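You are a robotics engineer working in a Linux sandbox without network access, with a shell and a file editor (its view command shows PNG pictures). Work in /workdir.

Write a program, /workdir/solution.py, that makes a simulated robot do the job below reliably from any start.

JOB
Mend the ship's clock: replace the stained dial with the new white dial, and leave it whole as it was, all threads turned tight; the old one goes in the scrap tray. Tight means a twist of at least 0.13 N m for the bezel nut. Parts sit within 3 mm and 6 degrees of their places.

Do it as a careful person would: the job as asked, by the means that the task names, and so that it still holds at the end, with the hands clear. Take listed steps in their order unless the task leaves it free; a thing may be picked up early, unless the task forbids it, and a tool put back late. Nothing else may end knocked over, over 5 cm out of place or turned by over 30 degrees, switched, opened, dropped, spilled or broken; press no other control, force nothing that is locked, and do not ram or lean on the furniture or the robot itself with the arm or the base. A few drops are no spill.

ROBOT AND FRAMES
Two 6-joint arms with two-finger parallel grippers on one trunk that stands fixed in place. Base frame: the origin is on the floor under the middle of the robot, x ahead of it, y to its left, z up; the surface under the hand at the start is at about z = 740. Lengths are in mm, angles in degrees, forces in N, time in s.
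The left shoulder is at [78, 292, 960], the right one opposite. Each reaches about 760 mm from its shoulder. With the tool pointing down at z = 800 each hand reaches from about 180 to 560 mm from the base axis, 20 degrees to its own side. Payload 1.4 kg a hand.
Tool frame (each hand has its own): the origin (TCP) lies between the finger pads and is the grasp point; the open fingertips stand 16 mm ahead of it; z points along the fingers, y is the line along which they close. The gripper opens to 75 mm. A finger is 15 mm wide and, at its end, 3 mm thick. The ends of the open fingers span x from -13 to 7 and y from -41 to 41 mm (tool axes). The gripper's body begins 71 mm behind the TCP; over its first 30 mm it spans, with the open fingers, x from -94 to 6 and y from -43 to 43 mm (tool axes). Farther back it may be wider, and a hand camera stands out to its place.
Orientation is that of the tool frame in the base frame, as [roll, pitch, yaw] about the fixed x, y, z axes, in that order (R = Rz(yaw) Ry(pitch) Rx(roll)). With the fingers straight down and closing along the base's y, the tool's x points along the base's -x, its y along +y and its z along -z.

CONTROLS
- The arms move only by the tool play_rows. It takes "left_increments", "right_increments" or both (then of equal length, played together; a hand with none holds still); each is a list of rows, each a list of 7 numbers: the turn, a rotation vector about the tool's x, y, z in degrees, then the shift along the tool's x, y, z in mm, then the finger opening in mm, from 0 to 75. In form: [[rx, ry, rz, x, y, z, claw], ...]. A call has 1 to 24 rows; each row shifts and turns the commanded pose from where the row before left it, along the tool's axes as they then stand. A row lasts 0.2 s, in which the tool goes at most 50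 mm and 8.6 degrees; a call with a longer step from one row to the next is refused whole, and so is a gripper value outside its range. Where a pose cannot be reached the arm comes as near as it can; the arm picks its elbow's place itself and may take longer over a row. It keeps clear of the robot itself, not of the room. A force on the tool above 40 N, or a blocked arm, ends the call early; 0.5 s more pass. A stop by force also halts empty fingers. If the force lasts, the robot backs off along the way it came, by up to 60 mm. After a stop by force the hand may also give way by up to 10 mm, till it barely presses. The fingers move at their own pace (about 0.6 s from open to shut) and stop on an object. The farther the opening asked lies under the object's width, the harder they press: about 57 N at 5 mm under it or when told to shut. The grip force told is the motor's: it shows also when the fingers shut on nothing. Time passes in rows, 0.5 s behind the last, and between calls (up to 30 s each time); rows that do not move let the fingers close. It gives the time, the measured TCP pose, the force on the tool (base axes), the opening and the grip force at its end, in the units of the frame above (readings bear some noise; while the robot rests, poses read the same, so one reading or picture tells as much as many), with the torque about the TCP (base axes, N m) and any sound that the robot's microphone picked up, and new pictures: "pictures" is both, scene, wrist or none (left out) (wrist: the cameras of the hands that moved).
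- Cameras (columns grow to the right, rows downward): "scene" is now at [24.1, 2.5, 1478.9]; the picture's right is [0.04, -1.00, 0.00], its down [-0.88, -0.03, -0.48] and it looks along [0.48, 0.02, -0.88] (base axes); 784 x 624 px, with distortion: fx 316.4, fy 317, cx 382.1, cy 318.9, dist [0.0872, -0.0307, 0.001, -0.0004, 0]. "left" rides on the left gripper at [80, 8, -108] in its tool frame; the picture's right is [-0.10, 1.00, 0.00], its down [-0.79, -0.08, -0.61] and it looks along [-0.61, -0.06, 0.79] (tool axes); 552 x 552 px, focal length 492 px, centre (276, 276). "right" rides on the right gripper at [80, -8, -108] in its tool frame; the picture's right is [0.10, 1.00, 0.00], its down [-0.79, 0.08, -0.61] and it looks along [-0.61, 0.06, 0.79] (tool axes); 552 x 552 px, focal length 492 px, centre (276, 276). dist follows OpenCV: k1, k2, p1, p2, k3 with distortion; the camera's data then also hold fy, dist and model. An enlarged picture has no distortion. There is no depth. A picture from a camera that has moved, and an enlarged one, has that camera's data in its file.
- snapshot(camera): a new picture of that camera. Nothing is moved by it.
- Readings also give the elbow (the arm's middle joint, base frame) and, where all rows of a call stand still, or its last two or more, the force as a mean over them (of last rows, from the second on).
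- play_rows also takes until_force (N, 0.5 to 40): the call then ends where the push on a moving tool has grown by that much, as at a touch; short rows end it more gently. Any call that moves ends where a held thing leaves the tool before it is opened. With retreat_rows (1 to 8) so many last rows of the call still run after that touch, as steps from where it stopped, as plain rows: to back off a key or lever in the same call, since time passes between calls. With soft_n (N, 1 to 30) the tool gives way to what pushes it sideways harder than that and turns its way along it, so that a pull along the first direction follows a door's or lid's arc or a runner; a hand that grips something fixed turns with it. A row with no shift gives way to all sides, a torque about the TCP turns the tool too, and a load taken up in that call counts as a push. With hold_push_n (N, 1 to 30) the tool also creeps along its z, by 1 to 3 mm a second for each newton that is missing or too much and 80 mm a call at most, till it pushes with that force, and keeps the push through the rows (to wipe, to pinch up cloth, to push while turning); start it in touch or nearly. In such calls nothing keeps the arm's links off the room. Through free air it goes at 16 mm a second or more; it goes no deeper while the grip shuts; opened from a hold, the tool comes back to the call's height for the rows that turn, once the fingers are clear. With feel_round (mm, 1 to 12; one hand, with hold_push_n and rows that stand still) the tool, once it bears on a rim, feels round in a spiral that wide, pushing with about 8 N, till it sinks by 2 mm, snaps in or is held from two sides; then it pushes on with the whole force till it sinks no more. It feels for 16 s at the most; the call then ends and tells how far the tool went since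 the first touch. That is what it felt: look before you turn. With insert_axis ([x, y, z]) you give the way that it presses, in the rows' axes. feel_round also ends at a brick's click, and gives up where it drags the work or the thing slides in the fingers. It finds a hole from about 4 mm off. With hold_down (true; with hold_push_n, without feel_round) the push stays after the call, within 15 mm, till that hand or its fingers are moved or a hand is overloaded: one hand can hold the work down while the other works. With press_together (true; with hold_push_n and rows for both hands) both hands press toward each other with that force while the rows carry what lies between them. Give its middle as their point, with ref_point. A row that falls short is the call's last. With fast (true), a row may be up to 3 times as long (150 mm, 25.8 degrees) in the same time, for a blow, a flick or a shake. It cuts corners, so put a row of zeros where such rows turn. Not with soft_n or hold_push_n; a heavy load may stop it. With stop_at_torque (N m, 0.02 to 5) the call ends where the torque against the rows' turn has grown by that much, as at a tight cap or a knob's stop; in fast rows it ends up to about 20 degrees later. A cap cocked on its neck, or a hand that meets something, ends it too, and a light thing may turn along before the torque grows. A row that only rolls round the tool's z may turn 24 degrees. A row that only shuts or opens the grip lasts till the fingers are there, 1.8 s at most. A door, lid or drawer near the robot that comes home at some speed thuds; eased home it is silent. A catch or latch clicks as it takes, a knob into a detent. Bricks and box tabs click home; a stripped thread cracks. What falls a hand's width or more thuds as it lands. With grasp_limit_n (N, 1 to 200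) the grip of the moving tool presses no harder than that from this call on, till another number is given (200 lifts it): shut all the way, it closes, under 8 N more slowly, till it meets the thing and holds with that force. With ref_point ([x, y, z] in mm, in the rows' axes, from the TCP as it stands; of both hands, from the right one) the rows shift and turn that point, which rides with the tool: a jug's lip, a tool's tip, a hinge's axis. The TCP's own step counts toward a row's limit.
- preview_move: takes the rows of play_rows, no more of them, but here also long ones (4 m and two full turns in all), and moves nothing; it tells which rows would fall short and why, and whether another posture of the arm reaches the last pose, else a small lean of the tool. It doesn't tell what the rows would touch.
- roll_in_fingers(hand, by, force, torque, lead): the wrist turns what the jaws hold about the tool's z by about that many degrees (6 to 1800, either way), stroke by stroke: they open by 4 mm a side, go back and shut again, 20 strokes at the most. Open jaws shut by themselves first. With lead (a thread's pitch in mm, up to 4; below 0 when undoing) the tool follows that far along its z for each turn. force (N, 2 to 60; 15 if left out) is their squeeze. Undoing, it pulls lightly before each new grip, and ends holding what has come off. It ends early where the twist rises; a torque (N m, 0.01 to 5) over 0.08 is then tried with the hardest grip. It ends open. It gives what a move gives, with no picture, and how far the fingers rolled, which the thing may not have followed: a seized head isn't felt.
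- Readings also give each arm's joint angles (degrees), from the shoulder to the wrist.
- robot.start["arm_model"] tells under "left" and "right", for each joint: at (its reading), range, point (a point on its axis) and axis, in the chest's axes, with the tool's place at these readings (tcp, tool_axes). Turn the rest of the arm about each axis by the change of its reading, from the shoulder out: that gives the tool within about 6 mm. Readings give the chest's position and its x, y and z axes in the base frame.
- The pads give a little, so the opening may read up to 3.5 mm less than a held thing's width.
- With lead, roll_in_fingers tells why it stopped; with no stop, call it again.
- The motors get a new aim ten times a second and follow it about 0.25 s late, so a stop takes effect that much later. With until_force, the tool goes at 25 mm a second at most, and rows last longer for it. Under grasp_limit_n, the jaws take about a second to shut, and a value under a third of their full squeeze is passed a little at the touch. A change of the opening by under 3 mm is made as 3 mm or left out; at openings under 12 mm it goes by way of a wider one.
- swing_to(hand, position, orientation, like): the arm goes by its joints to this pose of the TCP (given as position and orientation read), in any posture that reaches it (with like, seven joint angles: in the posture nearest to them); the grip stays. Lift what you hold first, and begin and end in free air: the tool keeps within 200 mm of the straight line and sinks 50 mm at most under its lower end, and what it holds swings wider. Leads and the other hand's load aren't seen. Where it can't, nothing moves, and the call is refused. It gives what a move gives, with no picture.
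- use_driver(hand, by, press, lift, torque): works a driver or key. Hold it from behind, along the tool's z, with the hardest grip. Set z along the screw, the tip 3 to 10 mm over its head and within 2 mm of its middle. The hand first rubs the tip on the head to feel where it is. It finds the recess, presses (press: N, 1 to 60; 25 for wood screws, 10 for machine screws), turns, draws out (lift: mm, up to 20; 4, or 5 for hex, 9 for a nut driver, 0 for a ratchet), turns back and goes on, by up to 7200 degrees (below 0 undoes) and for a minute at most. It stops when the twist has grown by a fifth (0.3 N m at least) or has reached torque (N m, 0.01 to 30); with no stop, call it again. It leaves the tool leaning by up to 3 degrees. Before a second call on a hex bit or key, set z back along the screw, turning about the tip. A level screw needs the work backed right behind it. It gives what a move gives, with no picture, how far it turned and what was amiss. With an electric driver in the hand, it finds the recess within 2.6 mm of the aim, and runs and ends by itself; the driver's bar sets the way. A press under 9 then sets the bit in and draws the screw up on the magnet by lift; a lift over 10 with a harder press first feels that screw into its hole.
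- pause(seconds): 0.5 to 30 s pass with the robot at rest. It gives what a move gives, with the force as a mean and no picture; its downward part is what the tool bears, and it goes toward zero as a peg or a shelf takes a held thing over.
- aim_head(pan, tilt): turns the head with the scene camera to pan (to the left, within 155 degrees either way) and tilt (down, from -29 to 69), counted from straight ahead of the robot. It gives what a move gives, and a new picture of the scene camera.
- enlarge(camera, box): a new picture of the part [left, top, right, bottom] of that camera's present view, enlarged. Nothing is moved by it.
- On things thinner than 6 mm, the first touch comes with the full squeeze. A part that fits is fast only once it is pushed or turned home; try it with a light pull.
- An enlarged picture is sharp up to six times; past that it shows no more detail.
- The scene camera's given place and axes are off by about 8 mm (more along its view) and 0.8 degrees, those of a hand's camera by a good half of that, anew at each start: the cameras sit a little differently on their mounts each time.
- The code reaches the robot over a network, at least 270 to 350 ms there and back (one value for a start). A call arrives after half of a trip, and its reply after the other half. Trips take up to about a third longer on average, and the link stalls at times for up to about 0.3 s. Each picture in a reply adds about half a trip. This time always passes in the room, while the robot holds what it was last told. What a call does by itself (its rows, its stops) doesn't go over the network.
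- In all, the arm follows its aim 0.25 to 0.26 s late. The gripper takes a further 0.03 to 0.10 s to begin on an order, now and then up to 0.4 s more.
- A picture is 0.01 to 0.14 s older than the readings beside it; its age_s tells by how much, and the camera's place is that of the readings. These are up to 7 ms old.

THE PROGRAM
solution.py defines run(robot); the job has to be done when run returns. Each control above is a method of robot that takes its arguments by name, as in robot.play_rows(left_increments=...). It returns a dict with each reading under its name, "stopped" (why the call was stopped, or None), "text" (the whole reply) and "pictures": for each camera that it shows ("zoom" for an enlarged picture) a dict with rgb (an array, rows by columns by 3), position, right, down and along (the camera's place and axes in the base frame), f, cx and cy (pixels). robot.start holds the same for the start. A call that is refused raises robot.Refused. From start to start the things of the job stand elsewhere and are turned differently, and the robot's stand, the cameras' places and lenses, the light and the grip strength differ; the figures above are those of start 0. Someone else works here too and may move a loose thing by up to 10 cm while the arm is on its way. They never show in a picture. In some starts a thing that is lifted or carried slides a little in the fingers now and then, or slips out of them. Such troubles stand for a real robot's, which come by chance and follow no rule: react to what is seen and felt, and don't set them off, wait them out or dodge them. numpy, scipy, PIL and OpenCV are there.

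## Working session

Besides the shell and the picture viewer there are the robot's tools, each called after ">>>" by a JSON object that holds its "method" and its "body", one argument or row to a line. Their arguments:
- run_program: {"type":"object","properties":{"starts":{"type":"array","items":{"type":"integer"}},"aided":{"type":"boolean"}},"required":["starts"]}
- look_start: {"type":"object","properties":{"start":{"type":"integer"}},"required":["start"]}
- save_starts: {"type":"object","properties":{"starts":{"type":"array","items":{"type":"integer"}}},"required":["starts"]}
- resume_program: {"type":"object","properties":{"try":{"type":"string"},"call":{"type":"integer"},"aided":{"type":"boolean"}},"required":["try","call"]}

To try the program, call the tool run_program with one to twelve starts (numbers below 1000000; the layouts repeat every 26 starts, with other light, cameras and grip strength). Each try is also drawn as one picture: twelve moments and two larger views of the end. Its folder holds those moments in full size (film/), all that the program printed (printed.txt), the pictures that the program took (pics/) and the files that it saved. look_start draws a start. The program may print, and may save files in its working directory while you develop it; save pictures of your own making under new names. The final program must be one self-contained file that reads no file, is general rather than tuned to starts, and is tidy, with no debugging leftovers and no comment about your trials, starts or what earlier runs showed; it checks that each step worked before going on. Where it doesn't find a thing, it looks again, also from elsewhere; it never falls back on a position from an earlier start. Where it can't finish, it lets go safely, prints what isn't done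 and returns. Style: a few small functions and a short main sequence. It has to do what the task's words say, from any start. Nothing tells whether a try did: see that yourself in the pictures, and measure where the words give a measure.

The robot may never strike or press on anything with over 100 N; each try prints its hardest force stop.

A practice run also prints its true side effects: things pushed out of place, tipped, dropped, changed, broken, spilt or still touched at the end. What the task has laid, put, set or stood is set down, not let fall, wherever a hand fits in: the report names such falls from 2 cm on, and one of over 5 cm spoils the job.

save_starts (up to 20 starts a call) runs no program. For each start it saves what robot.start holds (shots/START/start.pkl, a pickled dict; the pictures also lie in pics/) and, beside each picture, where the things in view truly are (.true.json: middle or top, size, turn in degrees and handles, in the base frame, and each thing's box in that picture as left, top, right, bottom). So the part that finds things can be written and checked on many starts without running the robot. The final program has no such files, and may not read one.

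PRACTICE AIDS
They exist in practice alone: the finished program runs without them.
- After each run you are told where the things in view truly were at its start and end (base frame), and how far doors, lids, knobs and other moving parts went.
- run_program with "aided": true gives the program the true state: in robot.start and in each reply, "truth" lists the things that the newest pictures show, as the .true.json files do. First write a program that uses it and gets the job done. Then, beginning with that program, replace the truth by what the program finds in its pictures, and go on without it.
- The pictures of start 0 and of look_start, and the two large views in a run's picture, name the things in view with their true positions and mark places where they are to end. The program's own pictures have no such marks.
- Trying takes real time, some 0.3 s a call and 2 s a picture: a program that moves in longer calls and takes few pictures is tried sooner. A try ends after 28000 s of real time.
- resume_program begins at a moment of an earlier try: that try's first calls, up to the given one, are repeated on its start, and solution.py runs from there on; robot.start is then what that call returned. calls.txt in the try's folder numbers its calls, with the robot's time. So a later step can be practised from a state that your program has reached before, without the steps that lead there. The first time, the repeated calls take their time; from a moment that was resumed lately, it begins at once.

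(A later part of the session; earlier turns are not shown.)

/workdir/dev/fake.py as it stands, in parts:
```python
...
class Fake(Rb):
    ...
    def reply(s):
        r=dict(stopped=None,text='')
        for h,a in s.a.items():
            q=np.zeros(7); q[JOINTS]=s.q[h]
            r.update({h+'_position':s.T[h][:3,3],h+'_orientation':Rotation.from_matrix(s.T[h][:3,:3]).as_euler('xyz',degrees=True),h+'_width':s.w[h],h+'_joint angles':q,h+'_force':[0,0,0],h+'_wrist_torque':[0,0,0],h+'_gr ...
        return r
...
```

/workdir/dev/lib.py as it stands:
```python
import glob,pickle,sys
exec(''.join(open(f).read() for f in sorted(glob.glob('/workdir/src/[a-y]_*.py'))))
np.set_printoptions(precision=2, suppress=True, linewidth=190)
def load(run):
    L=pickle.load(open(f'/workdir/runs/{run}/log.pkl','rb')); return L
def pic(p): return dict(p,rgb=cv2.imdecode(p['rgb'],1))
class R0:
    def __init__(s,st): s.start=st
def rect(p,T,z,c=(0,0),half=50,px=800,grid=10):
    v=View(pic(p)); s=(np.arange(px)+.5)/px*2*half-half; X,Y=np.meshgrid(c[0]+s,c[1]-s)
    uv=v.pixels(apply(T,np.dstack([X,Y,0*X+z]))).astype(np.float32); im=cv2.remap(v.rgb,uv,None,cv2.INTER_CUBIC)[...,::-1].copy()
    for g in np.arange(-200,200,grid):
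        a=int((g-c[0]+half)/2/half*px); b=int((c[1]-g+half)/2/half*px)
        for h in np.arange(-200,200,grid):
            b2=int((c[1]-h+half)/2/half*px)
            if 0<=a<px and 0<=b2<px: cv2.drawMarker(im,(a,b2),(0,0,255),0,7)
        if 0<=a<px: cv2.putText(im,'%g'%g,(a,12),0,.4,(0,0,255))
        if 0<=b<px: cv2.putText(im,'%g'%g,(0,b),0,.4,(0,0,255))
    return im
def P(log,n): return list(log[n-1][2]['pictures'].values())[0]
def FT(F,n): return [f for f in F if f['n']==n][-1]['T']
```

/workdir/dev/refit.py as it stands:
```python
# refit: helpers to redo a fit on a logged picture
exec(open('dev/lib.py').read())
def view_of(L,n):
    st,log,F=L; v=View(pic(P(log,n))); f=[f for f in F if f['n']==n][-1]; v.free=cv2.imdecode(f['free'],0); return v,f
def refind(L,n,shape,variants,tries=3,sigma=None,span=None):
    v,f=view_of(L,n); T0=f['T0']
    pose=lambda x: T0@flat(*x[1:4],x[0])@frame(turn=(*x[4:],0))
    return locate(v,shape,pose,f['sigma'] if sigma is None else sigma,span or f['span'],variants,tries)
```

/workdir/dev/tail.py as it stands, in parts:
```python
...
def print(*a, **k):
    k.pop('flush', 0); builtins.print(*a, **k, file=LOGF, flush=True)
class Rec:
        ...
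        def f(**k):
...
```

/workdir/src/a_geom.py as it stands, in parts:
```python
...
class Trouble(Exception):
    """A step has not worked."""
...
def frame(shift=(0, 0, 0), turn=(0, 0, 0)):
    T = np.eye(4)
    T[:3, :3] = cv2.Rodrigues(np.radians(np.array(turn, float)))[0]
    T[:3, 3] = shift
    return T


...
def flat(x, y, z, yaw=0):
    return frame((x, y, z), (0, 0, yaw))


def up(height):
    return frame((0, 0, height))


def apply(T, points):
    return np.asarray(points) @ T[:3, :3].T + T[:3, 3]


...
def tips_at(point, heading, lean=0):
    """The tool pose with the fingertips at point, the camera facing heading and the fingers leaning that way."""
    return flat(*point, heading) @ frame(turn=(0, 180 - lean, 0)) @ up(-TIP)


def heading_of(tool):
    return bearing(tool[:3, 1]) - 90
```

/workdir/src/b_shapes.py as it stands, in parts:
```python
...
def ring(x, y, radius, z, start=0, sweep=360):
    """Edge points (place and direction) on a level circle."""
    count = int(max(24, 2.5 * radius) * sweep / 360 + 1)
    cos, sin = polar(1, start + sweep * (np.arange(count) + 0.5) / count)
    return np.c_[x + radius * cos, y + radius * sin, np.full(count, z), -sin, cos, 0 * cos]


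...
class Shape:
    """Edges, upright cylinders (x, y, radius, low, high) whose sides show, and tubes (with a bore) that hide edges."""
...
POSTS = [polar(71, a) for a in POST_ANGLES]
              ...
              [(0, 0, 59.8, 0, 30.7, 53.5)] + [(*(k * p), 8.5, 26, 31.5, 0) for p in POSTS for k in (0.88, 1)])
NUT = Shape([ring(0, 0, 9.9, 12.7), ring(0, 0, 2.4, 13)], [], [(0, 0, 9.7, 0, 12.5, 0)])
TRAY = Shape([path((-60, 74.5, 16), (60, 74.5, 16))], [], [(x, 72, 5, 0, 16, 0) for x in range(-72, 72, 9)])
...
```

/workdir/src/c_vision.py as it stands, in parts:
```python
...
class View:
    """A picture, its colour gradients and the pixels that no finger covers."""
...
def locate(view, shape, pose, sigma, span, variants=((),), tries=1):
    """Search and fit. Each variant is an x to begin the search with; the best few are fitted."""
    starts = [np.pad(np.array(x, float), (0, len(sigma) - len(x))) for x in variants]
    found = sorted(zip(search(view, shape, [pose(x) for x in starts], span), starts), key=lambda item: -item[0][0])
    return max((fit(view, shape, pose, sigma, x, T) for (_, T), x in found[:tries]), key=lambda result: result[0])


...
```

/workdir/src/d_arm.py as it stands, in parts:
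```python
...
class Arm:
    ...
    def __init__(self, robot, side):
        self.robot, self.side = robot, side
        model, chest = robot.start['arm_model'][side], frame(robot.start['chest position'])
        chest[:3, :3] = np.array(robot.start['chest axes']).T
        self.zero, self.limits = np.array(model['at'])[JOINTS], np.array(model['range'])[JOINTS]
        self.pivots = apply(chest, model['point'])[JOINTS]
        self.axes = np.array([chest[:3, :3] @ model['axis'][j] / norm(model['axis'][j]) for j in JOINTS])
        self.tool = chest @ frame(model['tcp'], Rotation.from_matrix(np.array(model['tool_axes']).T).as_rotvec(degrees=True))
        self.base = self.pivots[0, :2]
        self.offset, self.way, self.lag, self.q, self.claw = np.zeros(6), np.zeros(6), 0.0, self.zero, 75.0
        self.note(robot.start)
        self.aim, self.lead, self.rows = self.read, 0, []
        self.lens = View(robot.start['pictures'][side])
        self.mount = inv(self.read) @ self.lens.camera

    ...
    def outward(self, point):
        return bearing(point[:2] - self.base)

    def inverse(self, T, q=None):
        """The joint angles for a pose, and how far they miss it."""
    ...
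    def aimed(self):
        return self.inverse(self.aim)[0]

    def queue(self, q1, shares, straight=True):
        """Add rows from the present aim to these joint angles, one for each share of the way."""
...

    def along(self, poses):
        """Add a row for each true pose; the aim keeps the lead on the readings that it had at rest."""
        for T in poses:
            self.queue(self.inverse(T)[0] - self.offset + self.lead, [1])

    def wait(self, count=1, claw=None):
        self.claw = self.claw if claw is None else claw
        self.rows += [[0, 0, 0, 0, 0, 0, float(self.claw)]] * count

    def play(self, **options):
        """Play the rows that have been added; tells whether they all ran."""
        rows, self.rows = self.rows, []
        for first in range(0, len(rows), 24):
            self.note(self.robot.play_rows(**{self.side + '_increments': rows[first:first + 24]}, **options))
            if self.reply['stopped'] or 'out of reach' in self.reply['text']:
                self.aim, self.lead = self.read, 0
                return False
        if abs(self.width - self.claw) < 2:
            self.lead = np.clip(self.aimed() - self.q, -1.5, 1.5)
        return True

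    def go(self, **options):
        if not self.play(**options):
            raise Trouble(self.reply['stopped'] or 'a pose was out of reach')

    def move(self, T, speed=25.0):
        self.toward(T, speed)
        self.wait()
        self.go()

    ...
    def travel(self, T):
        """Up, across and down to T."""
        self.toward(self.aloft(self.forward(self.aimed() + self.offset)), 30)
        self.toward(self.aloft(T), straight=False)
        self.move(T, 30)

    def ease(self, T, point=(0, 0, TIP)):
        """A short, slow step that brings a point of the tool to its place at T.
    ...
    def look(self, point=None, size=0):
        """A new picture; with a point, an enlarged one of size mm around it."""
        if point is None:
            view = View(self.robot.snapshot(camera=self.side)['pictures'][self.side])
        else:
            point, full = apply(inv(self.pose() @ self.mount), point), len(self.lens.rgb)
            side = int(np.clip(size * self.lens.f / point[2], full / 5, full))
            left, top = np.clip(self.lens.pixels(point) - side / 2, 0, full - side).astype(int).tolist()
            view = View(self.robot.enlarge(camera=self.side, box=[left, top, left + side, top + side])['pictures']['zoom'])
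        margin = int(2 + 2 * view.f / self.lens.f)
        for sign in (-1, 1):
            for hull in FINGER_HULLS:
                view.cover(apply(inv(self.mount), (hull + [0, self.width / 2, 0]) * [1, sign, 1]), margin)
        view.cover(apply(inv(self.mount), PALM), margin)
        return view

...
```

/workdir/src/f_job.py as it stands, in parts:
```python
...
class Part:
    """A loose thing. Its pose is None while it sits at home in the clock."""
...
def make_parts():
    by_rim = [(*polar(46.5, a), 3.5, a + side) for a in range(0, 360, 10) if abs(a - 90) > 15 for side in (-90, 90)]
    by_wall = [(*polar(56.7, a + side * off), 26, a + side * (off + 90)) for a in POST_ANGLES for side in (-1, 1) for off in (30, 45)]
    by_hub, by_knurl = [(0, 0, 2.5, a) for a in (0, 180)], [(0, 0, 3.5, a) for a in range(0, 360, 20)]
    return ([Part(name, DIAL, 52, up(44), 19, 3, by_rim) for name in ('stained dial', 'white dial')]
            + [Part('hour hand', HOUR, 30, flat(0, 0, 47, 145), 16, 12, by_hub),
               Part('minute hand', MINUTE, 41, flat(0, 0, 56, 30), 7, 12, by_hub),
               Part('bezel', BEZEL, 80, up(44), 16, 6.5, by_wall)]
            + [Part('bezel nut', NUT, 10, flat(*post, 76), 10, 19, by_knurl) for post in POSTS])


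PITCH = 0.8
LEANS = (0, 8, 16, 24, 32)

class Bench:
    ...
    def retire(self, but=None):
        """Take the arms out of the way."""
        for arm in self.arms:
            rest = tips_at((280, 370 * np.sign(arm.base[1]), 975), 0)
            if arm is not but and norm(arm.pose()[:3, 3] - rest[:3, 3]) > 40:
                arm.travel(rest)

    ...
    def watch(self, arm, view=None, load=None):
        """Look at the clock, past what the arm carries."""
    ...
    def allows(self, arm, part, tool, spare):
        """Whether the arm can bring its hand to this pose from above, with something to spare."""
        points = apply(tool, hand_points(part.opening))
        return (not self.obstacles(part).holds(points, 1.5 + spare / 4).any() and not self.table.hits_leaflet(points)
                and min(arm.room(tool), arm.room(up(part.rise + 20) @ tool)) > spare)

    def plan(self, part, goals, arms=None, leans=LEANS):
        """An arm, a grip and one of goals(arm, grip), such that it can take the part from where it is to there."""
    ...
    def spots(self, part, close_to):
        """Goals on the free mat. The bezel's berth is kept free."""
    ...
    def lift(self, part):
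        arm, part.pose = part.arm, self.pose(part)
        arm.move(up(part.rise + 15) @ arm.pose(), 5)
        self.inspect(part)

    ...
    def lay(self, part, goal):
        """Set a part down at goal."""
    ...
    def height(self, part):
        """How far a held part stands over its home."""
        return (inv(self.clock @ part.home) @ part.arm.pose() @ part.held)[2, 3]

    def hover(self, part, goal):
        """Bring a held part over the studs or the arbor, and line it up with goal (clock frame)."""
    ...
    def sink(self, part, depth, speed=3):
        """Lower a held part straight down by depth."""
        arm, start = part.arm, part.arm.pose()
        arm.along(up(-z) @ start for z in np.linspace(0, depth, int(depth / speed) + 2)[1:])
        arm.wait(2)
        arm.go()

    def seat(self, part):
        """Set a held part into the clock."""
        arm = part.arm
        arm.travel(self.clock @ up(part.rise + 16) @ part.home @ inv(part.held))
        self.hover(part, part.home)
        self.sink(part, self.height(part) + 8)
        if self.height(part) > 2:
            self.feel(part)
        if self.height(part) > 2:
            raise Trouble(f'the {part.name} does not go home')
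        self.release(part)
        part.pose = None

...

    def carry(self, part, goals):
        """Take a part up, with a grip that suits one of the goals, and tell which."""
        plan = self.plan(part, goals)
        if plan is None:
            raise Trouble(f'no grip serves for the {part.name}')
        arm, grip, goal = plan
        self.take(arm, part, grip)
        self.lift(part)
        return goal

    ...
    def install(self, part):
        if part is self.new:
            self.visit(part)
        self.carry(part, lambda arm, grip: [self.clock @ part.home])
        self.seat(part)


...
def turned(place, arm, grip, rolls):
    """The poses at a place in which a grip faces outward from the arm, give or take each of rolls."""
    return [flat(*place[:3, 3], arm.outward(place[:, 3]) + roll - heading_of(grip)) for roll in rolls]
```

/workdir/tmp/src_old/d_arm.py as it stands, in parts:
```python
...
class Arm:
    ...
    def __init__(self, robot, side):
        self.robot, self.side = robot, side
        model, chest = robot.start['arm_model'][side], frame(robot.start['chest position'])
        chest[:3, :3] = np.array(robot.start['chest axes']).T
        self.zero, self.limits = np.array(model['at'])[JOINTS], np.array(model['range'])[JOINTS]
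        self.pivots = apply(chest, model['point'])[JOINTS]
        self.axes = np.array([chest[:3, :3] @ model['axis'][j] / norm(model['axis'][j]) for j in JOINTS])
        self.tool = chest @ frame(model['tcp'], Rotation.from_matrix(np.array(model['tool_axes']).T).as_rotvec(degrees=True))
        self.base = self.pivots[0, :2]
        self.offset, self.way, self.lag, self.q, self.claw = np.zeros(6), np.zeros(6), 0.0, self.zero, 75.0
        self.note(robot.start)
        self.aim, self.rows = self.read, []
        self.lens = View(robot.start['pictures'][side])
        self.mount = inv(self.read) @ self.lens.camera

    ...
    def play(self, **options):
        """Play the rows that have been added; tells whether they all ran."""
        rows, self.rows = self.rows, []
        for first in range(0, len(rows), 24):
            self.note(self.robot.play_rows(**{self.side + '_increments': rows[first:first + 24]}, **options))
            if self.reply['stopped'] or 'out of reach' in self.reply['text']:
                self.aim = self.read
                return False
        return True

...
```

View /workdir/tmp/a.png

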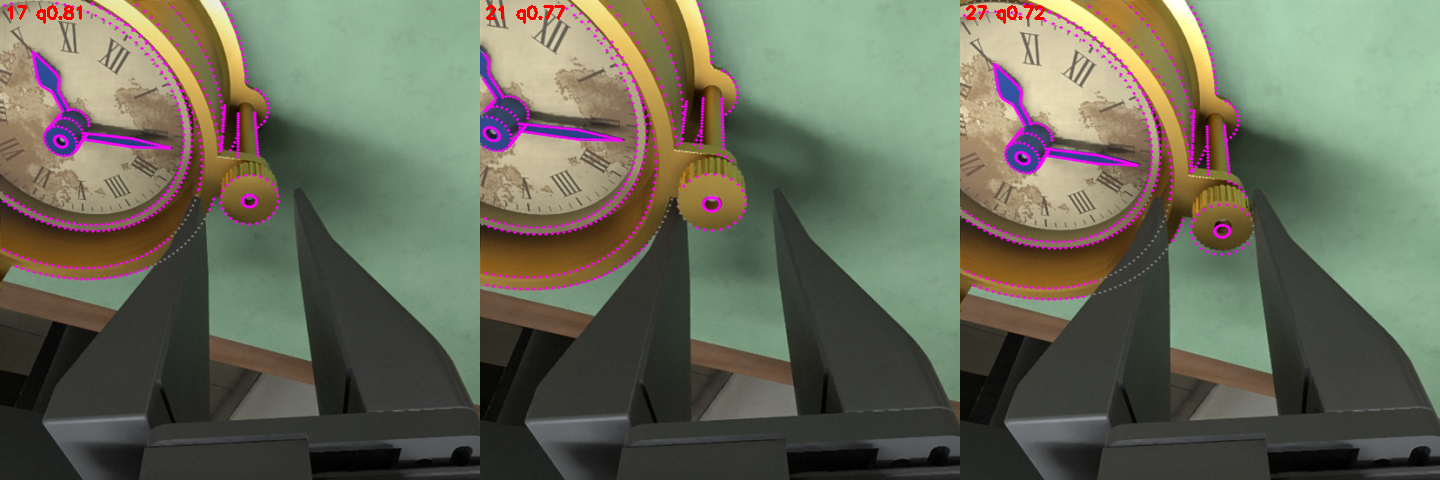

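```bash
cd /workdir && for r in 27 29 30 33 35 39 42; do echo -n "$r: "; grep -E "take|lift" runs/016_start$r/log.txt | sed -E 's/.*(take|lift).*aim-read (\[[^]]*\]).*/\1\2/' | tr -s ' ' | tr '\n' ' '; echo; grep -E "fit@" runs/016_start$r/log.txt | awk '{print $1,$2}' | sed 's/fit@//;s/ q=0\./:/' | tr '\n' ' '; echo; done; cat > tmp/v.py <<'E'
exec(open('dev/refit.py').read())
for r in (27,29,30,33,35,39,42):
    L=load(f'016_start{r}'); print(r,' '.join(str(f['x'][1:].round(1)) for f in L[2] if list(f['sigma'])[:2]==[4,2])[:400])
L=load('016_start0'); T=FT(L[2],37); cv2.imwrite('tmp/a.png',rect(P(L[1],37),T,13,half=12,px=720,grid=2))
E
python3 tmp/v.py
```

```text
27: take[-0.9 -0.84 -2.06] lift[ 1.41 -0.2 6.8 ] take[-0.62 -2.16 -1.05] lift[ 0.82 -1.77 5.74] take[-2.19 -2.84 -1.64] lift[ 0.02 -2.96 4.74] 
4:92 6:99 7:88 10:99 11:89 13:92 13:60 15:79 17:75 19:76 24:68 26:74 31:76 34:96 37:78 39:75 41:77 46:76 48:73 53:78 56:83 59:78 61:74 63:77 68:76 70:74 75:76 78:92 
29: take[ 0.19 -0.65 -1.24] lift[ 2.14 -0.66 4.04] take[-0.4 0.96 -1.54] lift[1.38 0.11 4.23] take[-0.45 -0.04 -1.08] lift[ 1.86 -1.67 4.63] 
4:76 6:98 7:90 10:98 11:87 13:61 13:81 15:77 17:75 19:81 24:82 26:79 31:77 34:81 37:83 39:78 41:71 46:75 48:78 53:77 56:87 59:84 61:78 63:73 68:76 70:74 75:76 78:88 
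30: take[-1.08 0.7 -2.37] lift[ 2.1 -0.26 5.46] take[-0.1 0.21 -1.95] lift[ 1.76 -0.53 4.69] take[ 0.25 1.04 -1.47] lift[ 2.23 -0.93 3.45] 
4:88 6:98 7:86 10:95 11:87 13:64 13:80 15:83 17:77 19:75 24:71 26:70 31:74 34:98 37:86 39:80 41:77 46:70 48:70 53:74 56:95 59:89 61:82 63:76 68:73 70:73 75:75 78:94 
33: take[ 0.05 1.69 -1.37] lift[ 0.87 -0.14 5.28] take[-0.81 2.63 -3.56] lift[1.25 0.02 6.52] take[-1.81 0.03 -1.55] lift[ 1.49 -1.48 6.29] 
4:92 6:99 7:90 10:98 11:89 13:94 13:70 15:87 17:79 19:68 24:73 26:71 31:77 34:96 37:88 39:76 41:64 46:78 48:75 53:71 56:73 59:84 61:73 63:73 68:77 70:80 75:79 78:97 
35: take[-0.89 -0.72 -2.49] lift[2.11 0.39 4.3 ] take[ 1.5 0.54 -1.55] lift[ 2.8 -0.71 2.73] take[ 1.68 0.11 -2.54] lift[ 3.47 -0.73 3.03] 
4:84 6:97 7:90 10:99 11:88 13:94 13:76 15:81 17:72 19:73 24:74 26:80 31:78 34:73 37:85 39:76 41:76 46:79 48:83 53:78 56:79 59:86 61:77 63:76 68:79 70:82 75:78 78:73 
39: take[-1.29 -0.06 -1.52] lift[ 2.6 -0.2 4.85] take[-0.96 -0.42 -2.52] lift[ 2.26 -0.91 5.32] take[ 0.39 -1.24 -2.39] lift[1.64 2.18 5.9 ] 
4:69 6:96 7:91 10:98 11:90 13:78 13:74 15:82 17:72 19:72 24:75 26:73 31:73 34:86 37:83 39:72 41:71 46:73 48:67 53:67 56:95 58:95 60:86 62:77 67:73 69:75 74:80 76:97 
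42: take[ 0.23 -1.01 -2.88] lift[ 2.16 -0.18 6.47] take[-1.06 0.17 -2.7 ] lift[1.58 2.21 5.42] take[-0.28 -3.3 -1.96] lift[1.22 0.46 5.92] 
4:86 6:97 7:91 10:96 11:89 13:77 13:76 15:85 17:77 19:80 24:80 26:81 31:76 34:83 36:97 38:76 40:75 45:73 47:74 52:76 54:86 56:95 58:89 60:77 65:82 67:76 72:80 74:91 
27 [ 0.7  3.   0.3 -0.1  0.3] [ 0.1  0.1 -0.2 -0.  -0. ] [1.  2.6 0.2 0.5 0.2] [-0.   0.1 -0.2  0.1  0.1] [ 1.2  1.6 -0.1  0.1  0.1] [ 0.   0.1 -0.2  0.  -0.1]
29 [-0.4 -0.7  0.1  0.3 -0.1] [-0.   0.1  0.   0.3  0. ] [-3.4 -1.9  1.2  1.2  0.5] [ 0.2 -0.   0.3  0.2 -0.2] [-2.2 -1.8  0.9  1.3  1.4] [ 0.1  0.   0.2  0.2 -0.1]
30 [-4.   0.6  1.   1.7 -0.2] [ 0.1 -0.1  0.2  0.1 -0.1] [-1.1 -0.2  0.4  1.6  0.3] [ 0.1 -0.1  0.2  0.1 -0. ] [-3.7 -0.8  0.8  2.1  0.3] [0.  0.  0.2 0.4 0. ]
33 [ 0.5  1.6  0.1 -0.2 -0.1] [ 0.1  0.1 -0.2 -0.7 -0.4] [ 1.5  1.5 -0.   0.1  0.2] [-0.  -0.   0.1 -0.   0.1] [ 2.4  0.6  0.2 -0.2 -0.1] [ 0.2 -0.1 -0.1 -0.2 -0. ]
35 [-2.6 -3.1  0.9  0.6  0.8] [-0.1  0.   0.1 -0.2  0.1] [-1.5 -2.3  0.5  0.5  1.1] [-0.  -0.   0.1 -0.2  0. ] [-0.4 -1.2  0.3  0.3  0.8] [-0.1 -0.   0.1 -0.2  0.3]
39 [-1.4 -3.4  0.7  0.3  1.3] [ 0.   0.   0.1 -0.  -0.1] [-1.1 -4.8  1.1 -0.1  2.2] [-0.   0.   0.  -0.7 -0.2] [ 2.  -0.   0.6  1.  -0.5] [-0.1 -0.1  0.2  0.1  0.1]
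42 [ 1.1  1.5  0.2 -0.3 -0.2] [ 0.   0.1 -0.3  0.1 -0.1] [-1.3  0.1  0.2  0.5 -0.1] [ 0.  -0.   0.1 -0.  -0. ] [-4.   2.7  0.9 -0.7  0.5] [-0.2  0.1 -0.2  0.1  0.1]
```

View /workdir/tmp/a.png

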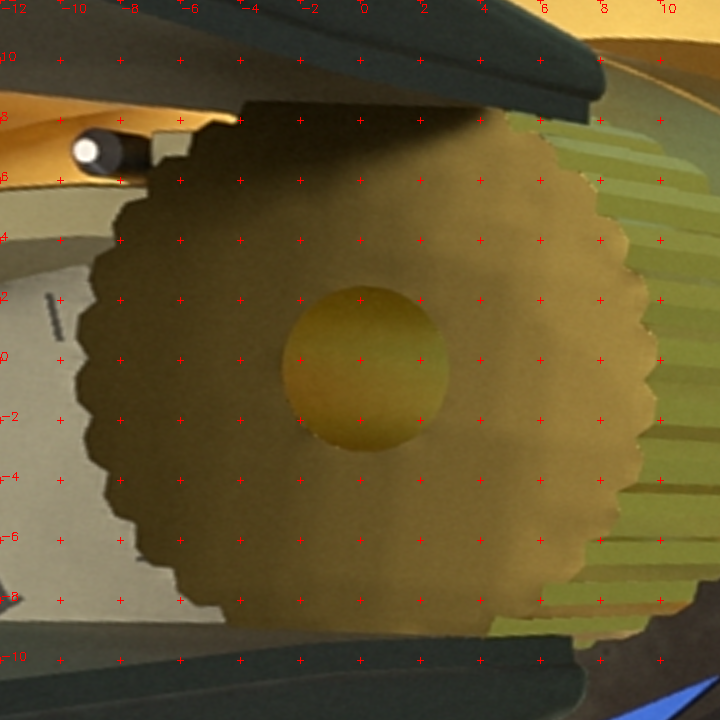

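```bash
cd /workdir && python3 - <<'E'
s=open('src/b_shapes.py').read()
s=s.replace("NUT = Shape([ring(0, 0, 9.9, 12.7), ring(0, 0, 2.4, 13)], [], [(0, 0, 9.7, 0, 12.5, 0)])","NUT = Shape([ring(0, 0, 9.45, 13), ring(0, 0, 9.45, 0), ring(0, 0, 2.73, 13)], [], [(0, 0, 9.4, 0, 13, 0)])")
s=s.replace("count = int(max(24, 2.5 * radius) * sweep / 360 + 1)","count = int(max(40, 2.5 * radius) * sweep / 360 + 1)")
open('src/b_shapes.py','w').write(s)
s=open('src/d_arm.py').read()
old=s[s.index("    def along("):s.index("    def wait(")]
new='''    def along(self, poses, lead=0):
        """Add a row for each true pose."""
        for T in poses:
            self.queue(self.inverse(T)[0] - self.offset + lead, [1])

'''
s=s.replace(old,new)
s=s.replace("self.aim, self.lead, self.rows = self.read, 0, []","self.aim, self.rows = self.read, []").replace("self.aim, self.lead = self.read, 0","self.aim = self.read")
s=s.replace('''        if abs(self.width - self.claw) < 2:
            self.lead = np.clip(self.aimed() - self.q, -1.5, 1.5)
''','')
s=s.replace("np.clip(size * self.lens.f / point[2], full / 5, full)","np.clip(max(size, 70) * self.lens.f / point[2], full / 5, full)")
open('src/d_arm.py','w').write(s)
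s=open('src/f_job.py').read()
s=s.replace("arm.along(up(-z) @ start for z in np.linspace(0, depth, int(depth / speed) + 2)[1:])","arm.along([up(-z) @ start for z in np.linspace(0, depth, int(depth / speed) + 2)[1:]], arm.aimed() - arm.q)")
s=s.replace("[(0, 0, 3.5, a) for a in range(0, 360, 20)]","[(0, 0, 4, a) for a in range(0, 360, 20)]")
s=s.replace("PITCH = 0.8\n","")
open('src/f_job.py','w').write(s)
E
cat > src/g_nut.py <<'E'
# ---------------------------------------------------------------- the nuts

PITCH, THREAD = 0.8, 5.0  # above its thread a stud ends in a plain tip
HOLD = 6.0  # the fingertips are aimed this far over the foot of a nut that they turn


class Thread:
    """A nut on its stud, and the strokes of the hand that turns it. Way 1 undoes it, way -1 does it up."""

    def __init__(self, bench, nut):
        self.bench, self.nut = bench, nut
        place, best = bench.clock @ nut.home, 30
        for lean in (0, 6, 10, 15, 20, 26):
            for arm in sorted(bench.arms, key=lambda arm: abs(norm(arm.base - place[:2, 3]) - 330)):
                run = []
                for heading in arm.outward(place[:, 3]) + np.arange(-112, 113, 4) if 228 - 3 * lean > best else ():
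                    tool = tips_at(apply(place, (0, 0, HOLD)), heading, lean)
                    run = run + [heading] if bench.allows(arm, nut, tool, 2) else []
                    if 4 * len(run) - 3 * lean > best:
                        best, self.arm, self.lean, self.ends = 4 * len(run) - 3 * lean, arm, lean, (run[0], run[-1])
        if best == 30:
            raise Trouble('a nut is out of reach')
        self.span = self.ends[1] - self.ends[0]

    def tool(self, heading, height=0):
        point = apply(self.bench.clock @ self.nut.home, (0, 0, self.nut.out + HOLD + height))
        return tips_at(point, heading, self.lean)

    def arc(self, way, step=23, height=0):
        headings = np.linspace(*self.ends[::way], int(self.span / step) + 2)[1:]
        self.arm.along(self.tool(heading, height) for heading in headings)

    def turn(self, way, step=23, height=0):
        self.arm.wait(1, 0)
        self.nut.out = float(np.clip(self.nut.out + way * PITCH * self.span / 360, 0, THREAD))
        self.arc(way, step, height)
        self.arm.wait()

    def back(self, way):
        self.arm.wait(1, self.nut.opening)
        self.arc(-way)

    def approach(self, heading):
        bench, arm = self.bench, self.arm
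        bench.retire(arm)
        arm.claw = self.nut.opening
        arm.travel(self.tool(heading, 28))
        for heights in ((14,), (6, 0)):
            bench.watch(arm)
            for height in heights:
                arm.ease(self.tool(heading, height))

    def comes_off(self, heading):
        """Pull lightly at the gripped nut."""
        arm = self.arm
        arm.go(fast=True)
        before = arm.pose()
        arm.along(self.tool(heading, height) for height in (5, 10, 13, 13))
        arm.go()
        if arm.pose()[2, 3] - before[2, 3] > 4:
            self.nut.arm, self.nut.held = arm, inv(before) @ self.bench.pose(self.nut)
            return True
        arm.along([self.tool(heading)])
        return False

    def undo(self):
        arm = self.arm
        self.approach(self.ends[0])
        for count in range(int(360 * 12 / self.span)):
            self.turn(1)
            if self.nut.out == THREAD and self.comes_off(self.ends[1]):
                return
            self.back(1)
            arm.go(fast=True)
            if count % 4 == 0:
                self.bench.watch(arm)
        raise Trouble('a nut does not come off')

    def do_up(self):
        arm, nut = self.arm, self.nut
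        self.approach(self.ends[1])
        for count in range(int(360 * 12 / self.span)):
            self.turn(-1, height=-4 if nut.out > THREAD - 1 else 0)
            self.back(-1)
            if not arm.play(fast=True, grasp_limit_n=30, stop_at_torque=0.14) and self.tighten():
                return
            if count % 4 == 0:
                self.bench.watch(arm)
        raise Trouble('a nut does not come tight')

    def tighten(self):
        """Take a fresh grip and turn slowly; tells whether the nut has come tight."""
        arm, (last, first) = self.arm, self.ends
        for _ in range(2):
            arm.wait(1, self.nut.opening)
            here = last + (heading_of(arm.pose()) - last + 20) % 360 - 20
            arm.along(self.tool(heading) for heading in np.linspace(here, first, 11))
            arm.go(fast=True)
            if _:
                return tight
            arm.grip(0, grasp_limit_n=200)
            arm.along(self.tool(heading) for heading in np.arange(first, max(last, first - 110), -5))
            tight = not arm.play(stop_at_torque=0.25) and 'torque' in arm.reply['stopped']


def unscrew(bench, nut):
    Thread(bench, nut).undo()
    arm = nut.arm
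    bench.lift(nut)
    grip = inv(nut.held)
    goal = next((goal for goal in bench.spots(nut, bench.clock)(arm, grip) if bench.allows(arm, nut, goal @ grip, 8)), None)
    if goal is None:
        raise Trouble('there is no place for a nut')
    bench.lay(nut, goal)


def screw_on(bench, nut):
    thread = Thread(bench, nut)
    if nut.pose is not None:
        nut.out = THREAD
        place = bench.clock @ up(THREAD) @ nut.home
        goal = bench.carry(nut, lambda arm, grip: turned(place, arm, grip, (0, 30, -30, 60, -60)), (0, 8, 16, 24))
        bench.seat(nut, inv(bench.clock) @ goal)
    thread.do_up()
    thread.arm.move(up(25) @ thread.arm.pose(), 8)


E
python3 - <<'E'
s=open('/workdir/src/f_job.py').read()
s=s.replace('''    def carry(self, part, goals):''','''    def carry(self, part, goals, leans=LEANS):''').replace("plan = self.plan(part, goals)\n        if plan is None:\n            raise","plan = self.plan(part, goals, leans=leans)\n        if plan is None:\n            raise")
s=s.replace('''    def seat(self, part):
        """Set a held part into the clock."""
        arm = part.arm
        arm.travel(self.clock @ up(part.rise + 16) @ part.home @ inv(part.held))
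        self.hover(part, part.home)
''','''    def seat(self, part, goal):
        """Set a held part into the clock, at goal in its frame."""
        arm = part.arm
        arm.travel(self.clock @ up(part.rise + 16) @ goal @ inv(part.held))
        self.hover(part, goal)
''')
s=s.replace("        self.seat(part)\n","        self.seat(part, part.home)\n")
s=s.replace("return (inv(self.clock @ part.home) @ part.arm.pose() @ part.held)[2, 3]","return (inv(self.clock @ part.home) @ part.arm.pose() @ part.held)[2, 3] - part.out")
s=s.replace("Part('bezel nut', NUT, 10, flat(*post, 76), 10, 19, by_knurl)","Part('bezel nut', NUT, 10, flat(*post, 76), 5, 19, by_knurl)")
open('/workdir/src/f_job.py','w').write(s)
E
cat > tmp/v.py <<'E'
exec(open('dev/refit.py').read())
L=load('016_start0'); p=pic(P(L[1],37)); v0,f=view_of(L,37)
for k in (1,.64,.5,.35):
    q=dict(p,rgb=cv2.resize(p['rgb'],None,fx=k,fy=k,interpolation=cv2.INTER_AREA)); k=len(q['rgb'])/552; q.update(f=p['f']*k,cx=p['cx']*k,cy=p['cy']*k)
    v=View(q); v.free=cv2.resize(v0.free,v.free.shape,interpolation=0)
    pose=lambda x: f['T0']@flat(*x[1:4],x[0])@frame(turn=(*x[4:],0))
    print(k,locate(v,NUT,pose,[4,2,2,1,1,1],6,[(0,0,0,z) for z in (0,-4,4)],3))
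ims=[]
for r,n,c in (('016_start0',17,0),('016_start22',17,2),('016_start8',17,0)):
    L=load(r); ims.append(rect(P(L[1],n),FT(L[2],n),89,POSTS[c],half=12,px=480,grid=2))
cv2.imwrite('tmp/a.png',np.hstack(ims))
E
python3 tmp/v.py
```

```text
1.0 (0.5873272640529867, array([-0.01,  4.16, -0.23, -0.51,  0.23,  0.53]))
0.6394927536231884 (0.6819609447910235, array([-0.  ,  4.12, -0.25, -0.53,  0.22,  0.52]))
0.5 (0.6992916690741363, array([-0.  ,  4.12, -0.23, -0.6 ,  0.21,  0.43]))
0.3496376811594203 (0.7589306037286042, array([ 0.  ,  4.07, -0.26, -0.63,  0.17,  0.37]))
```

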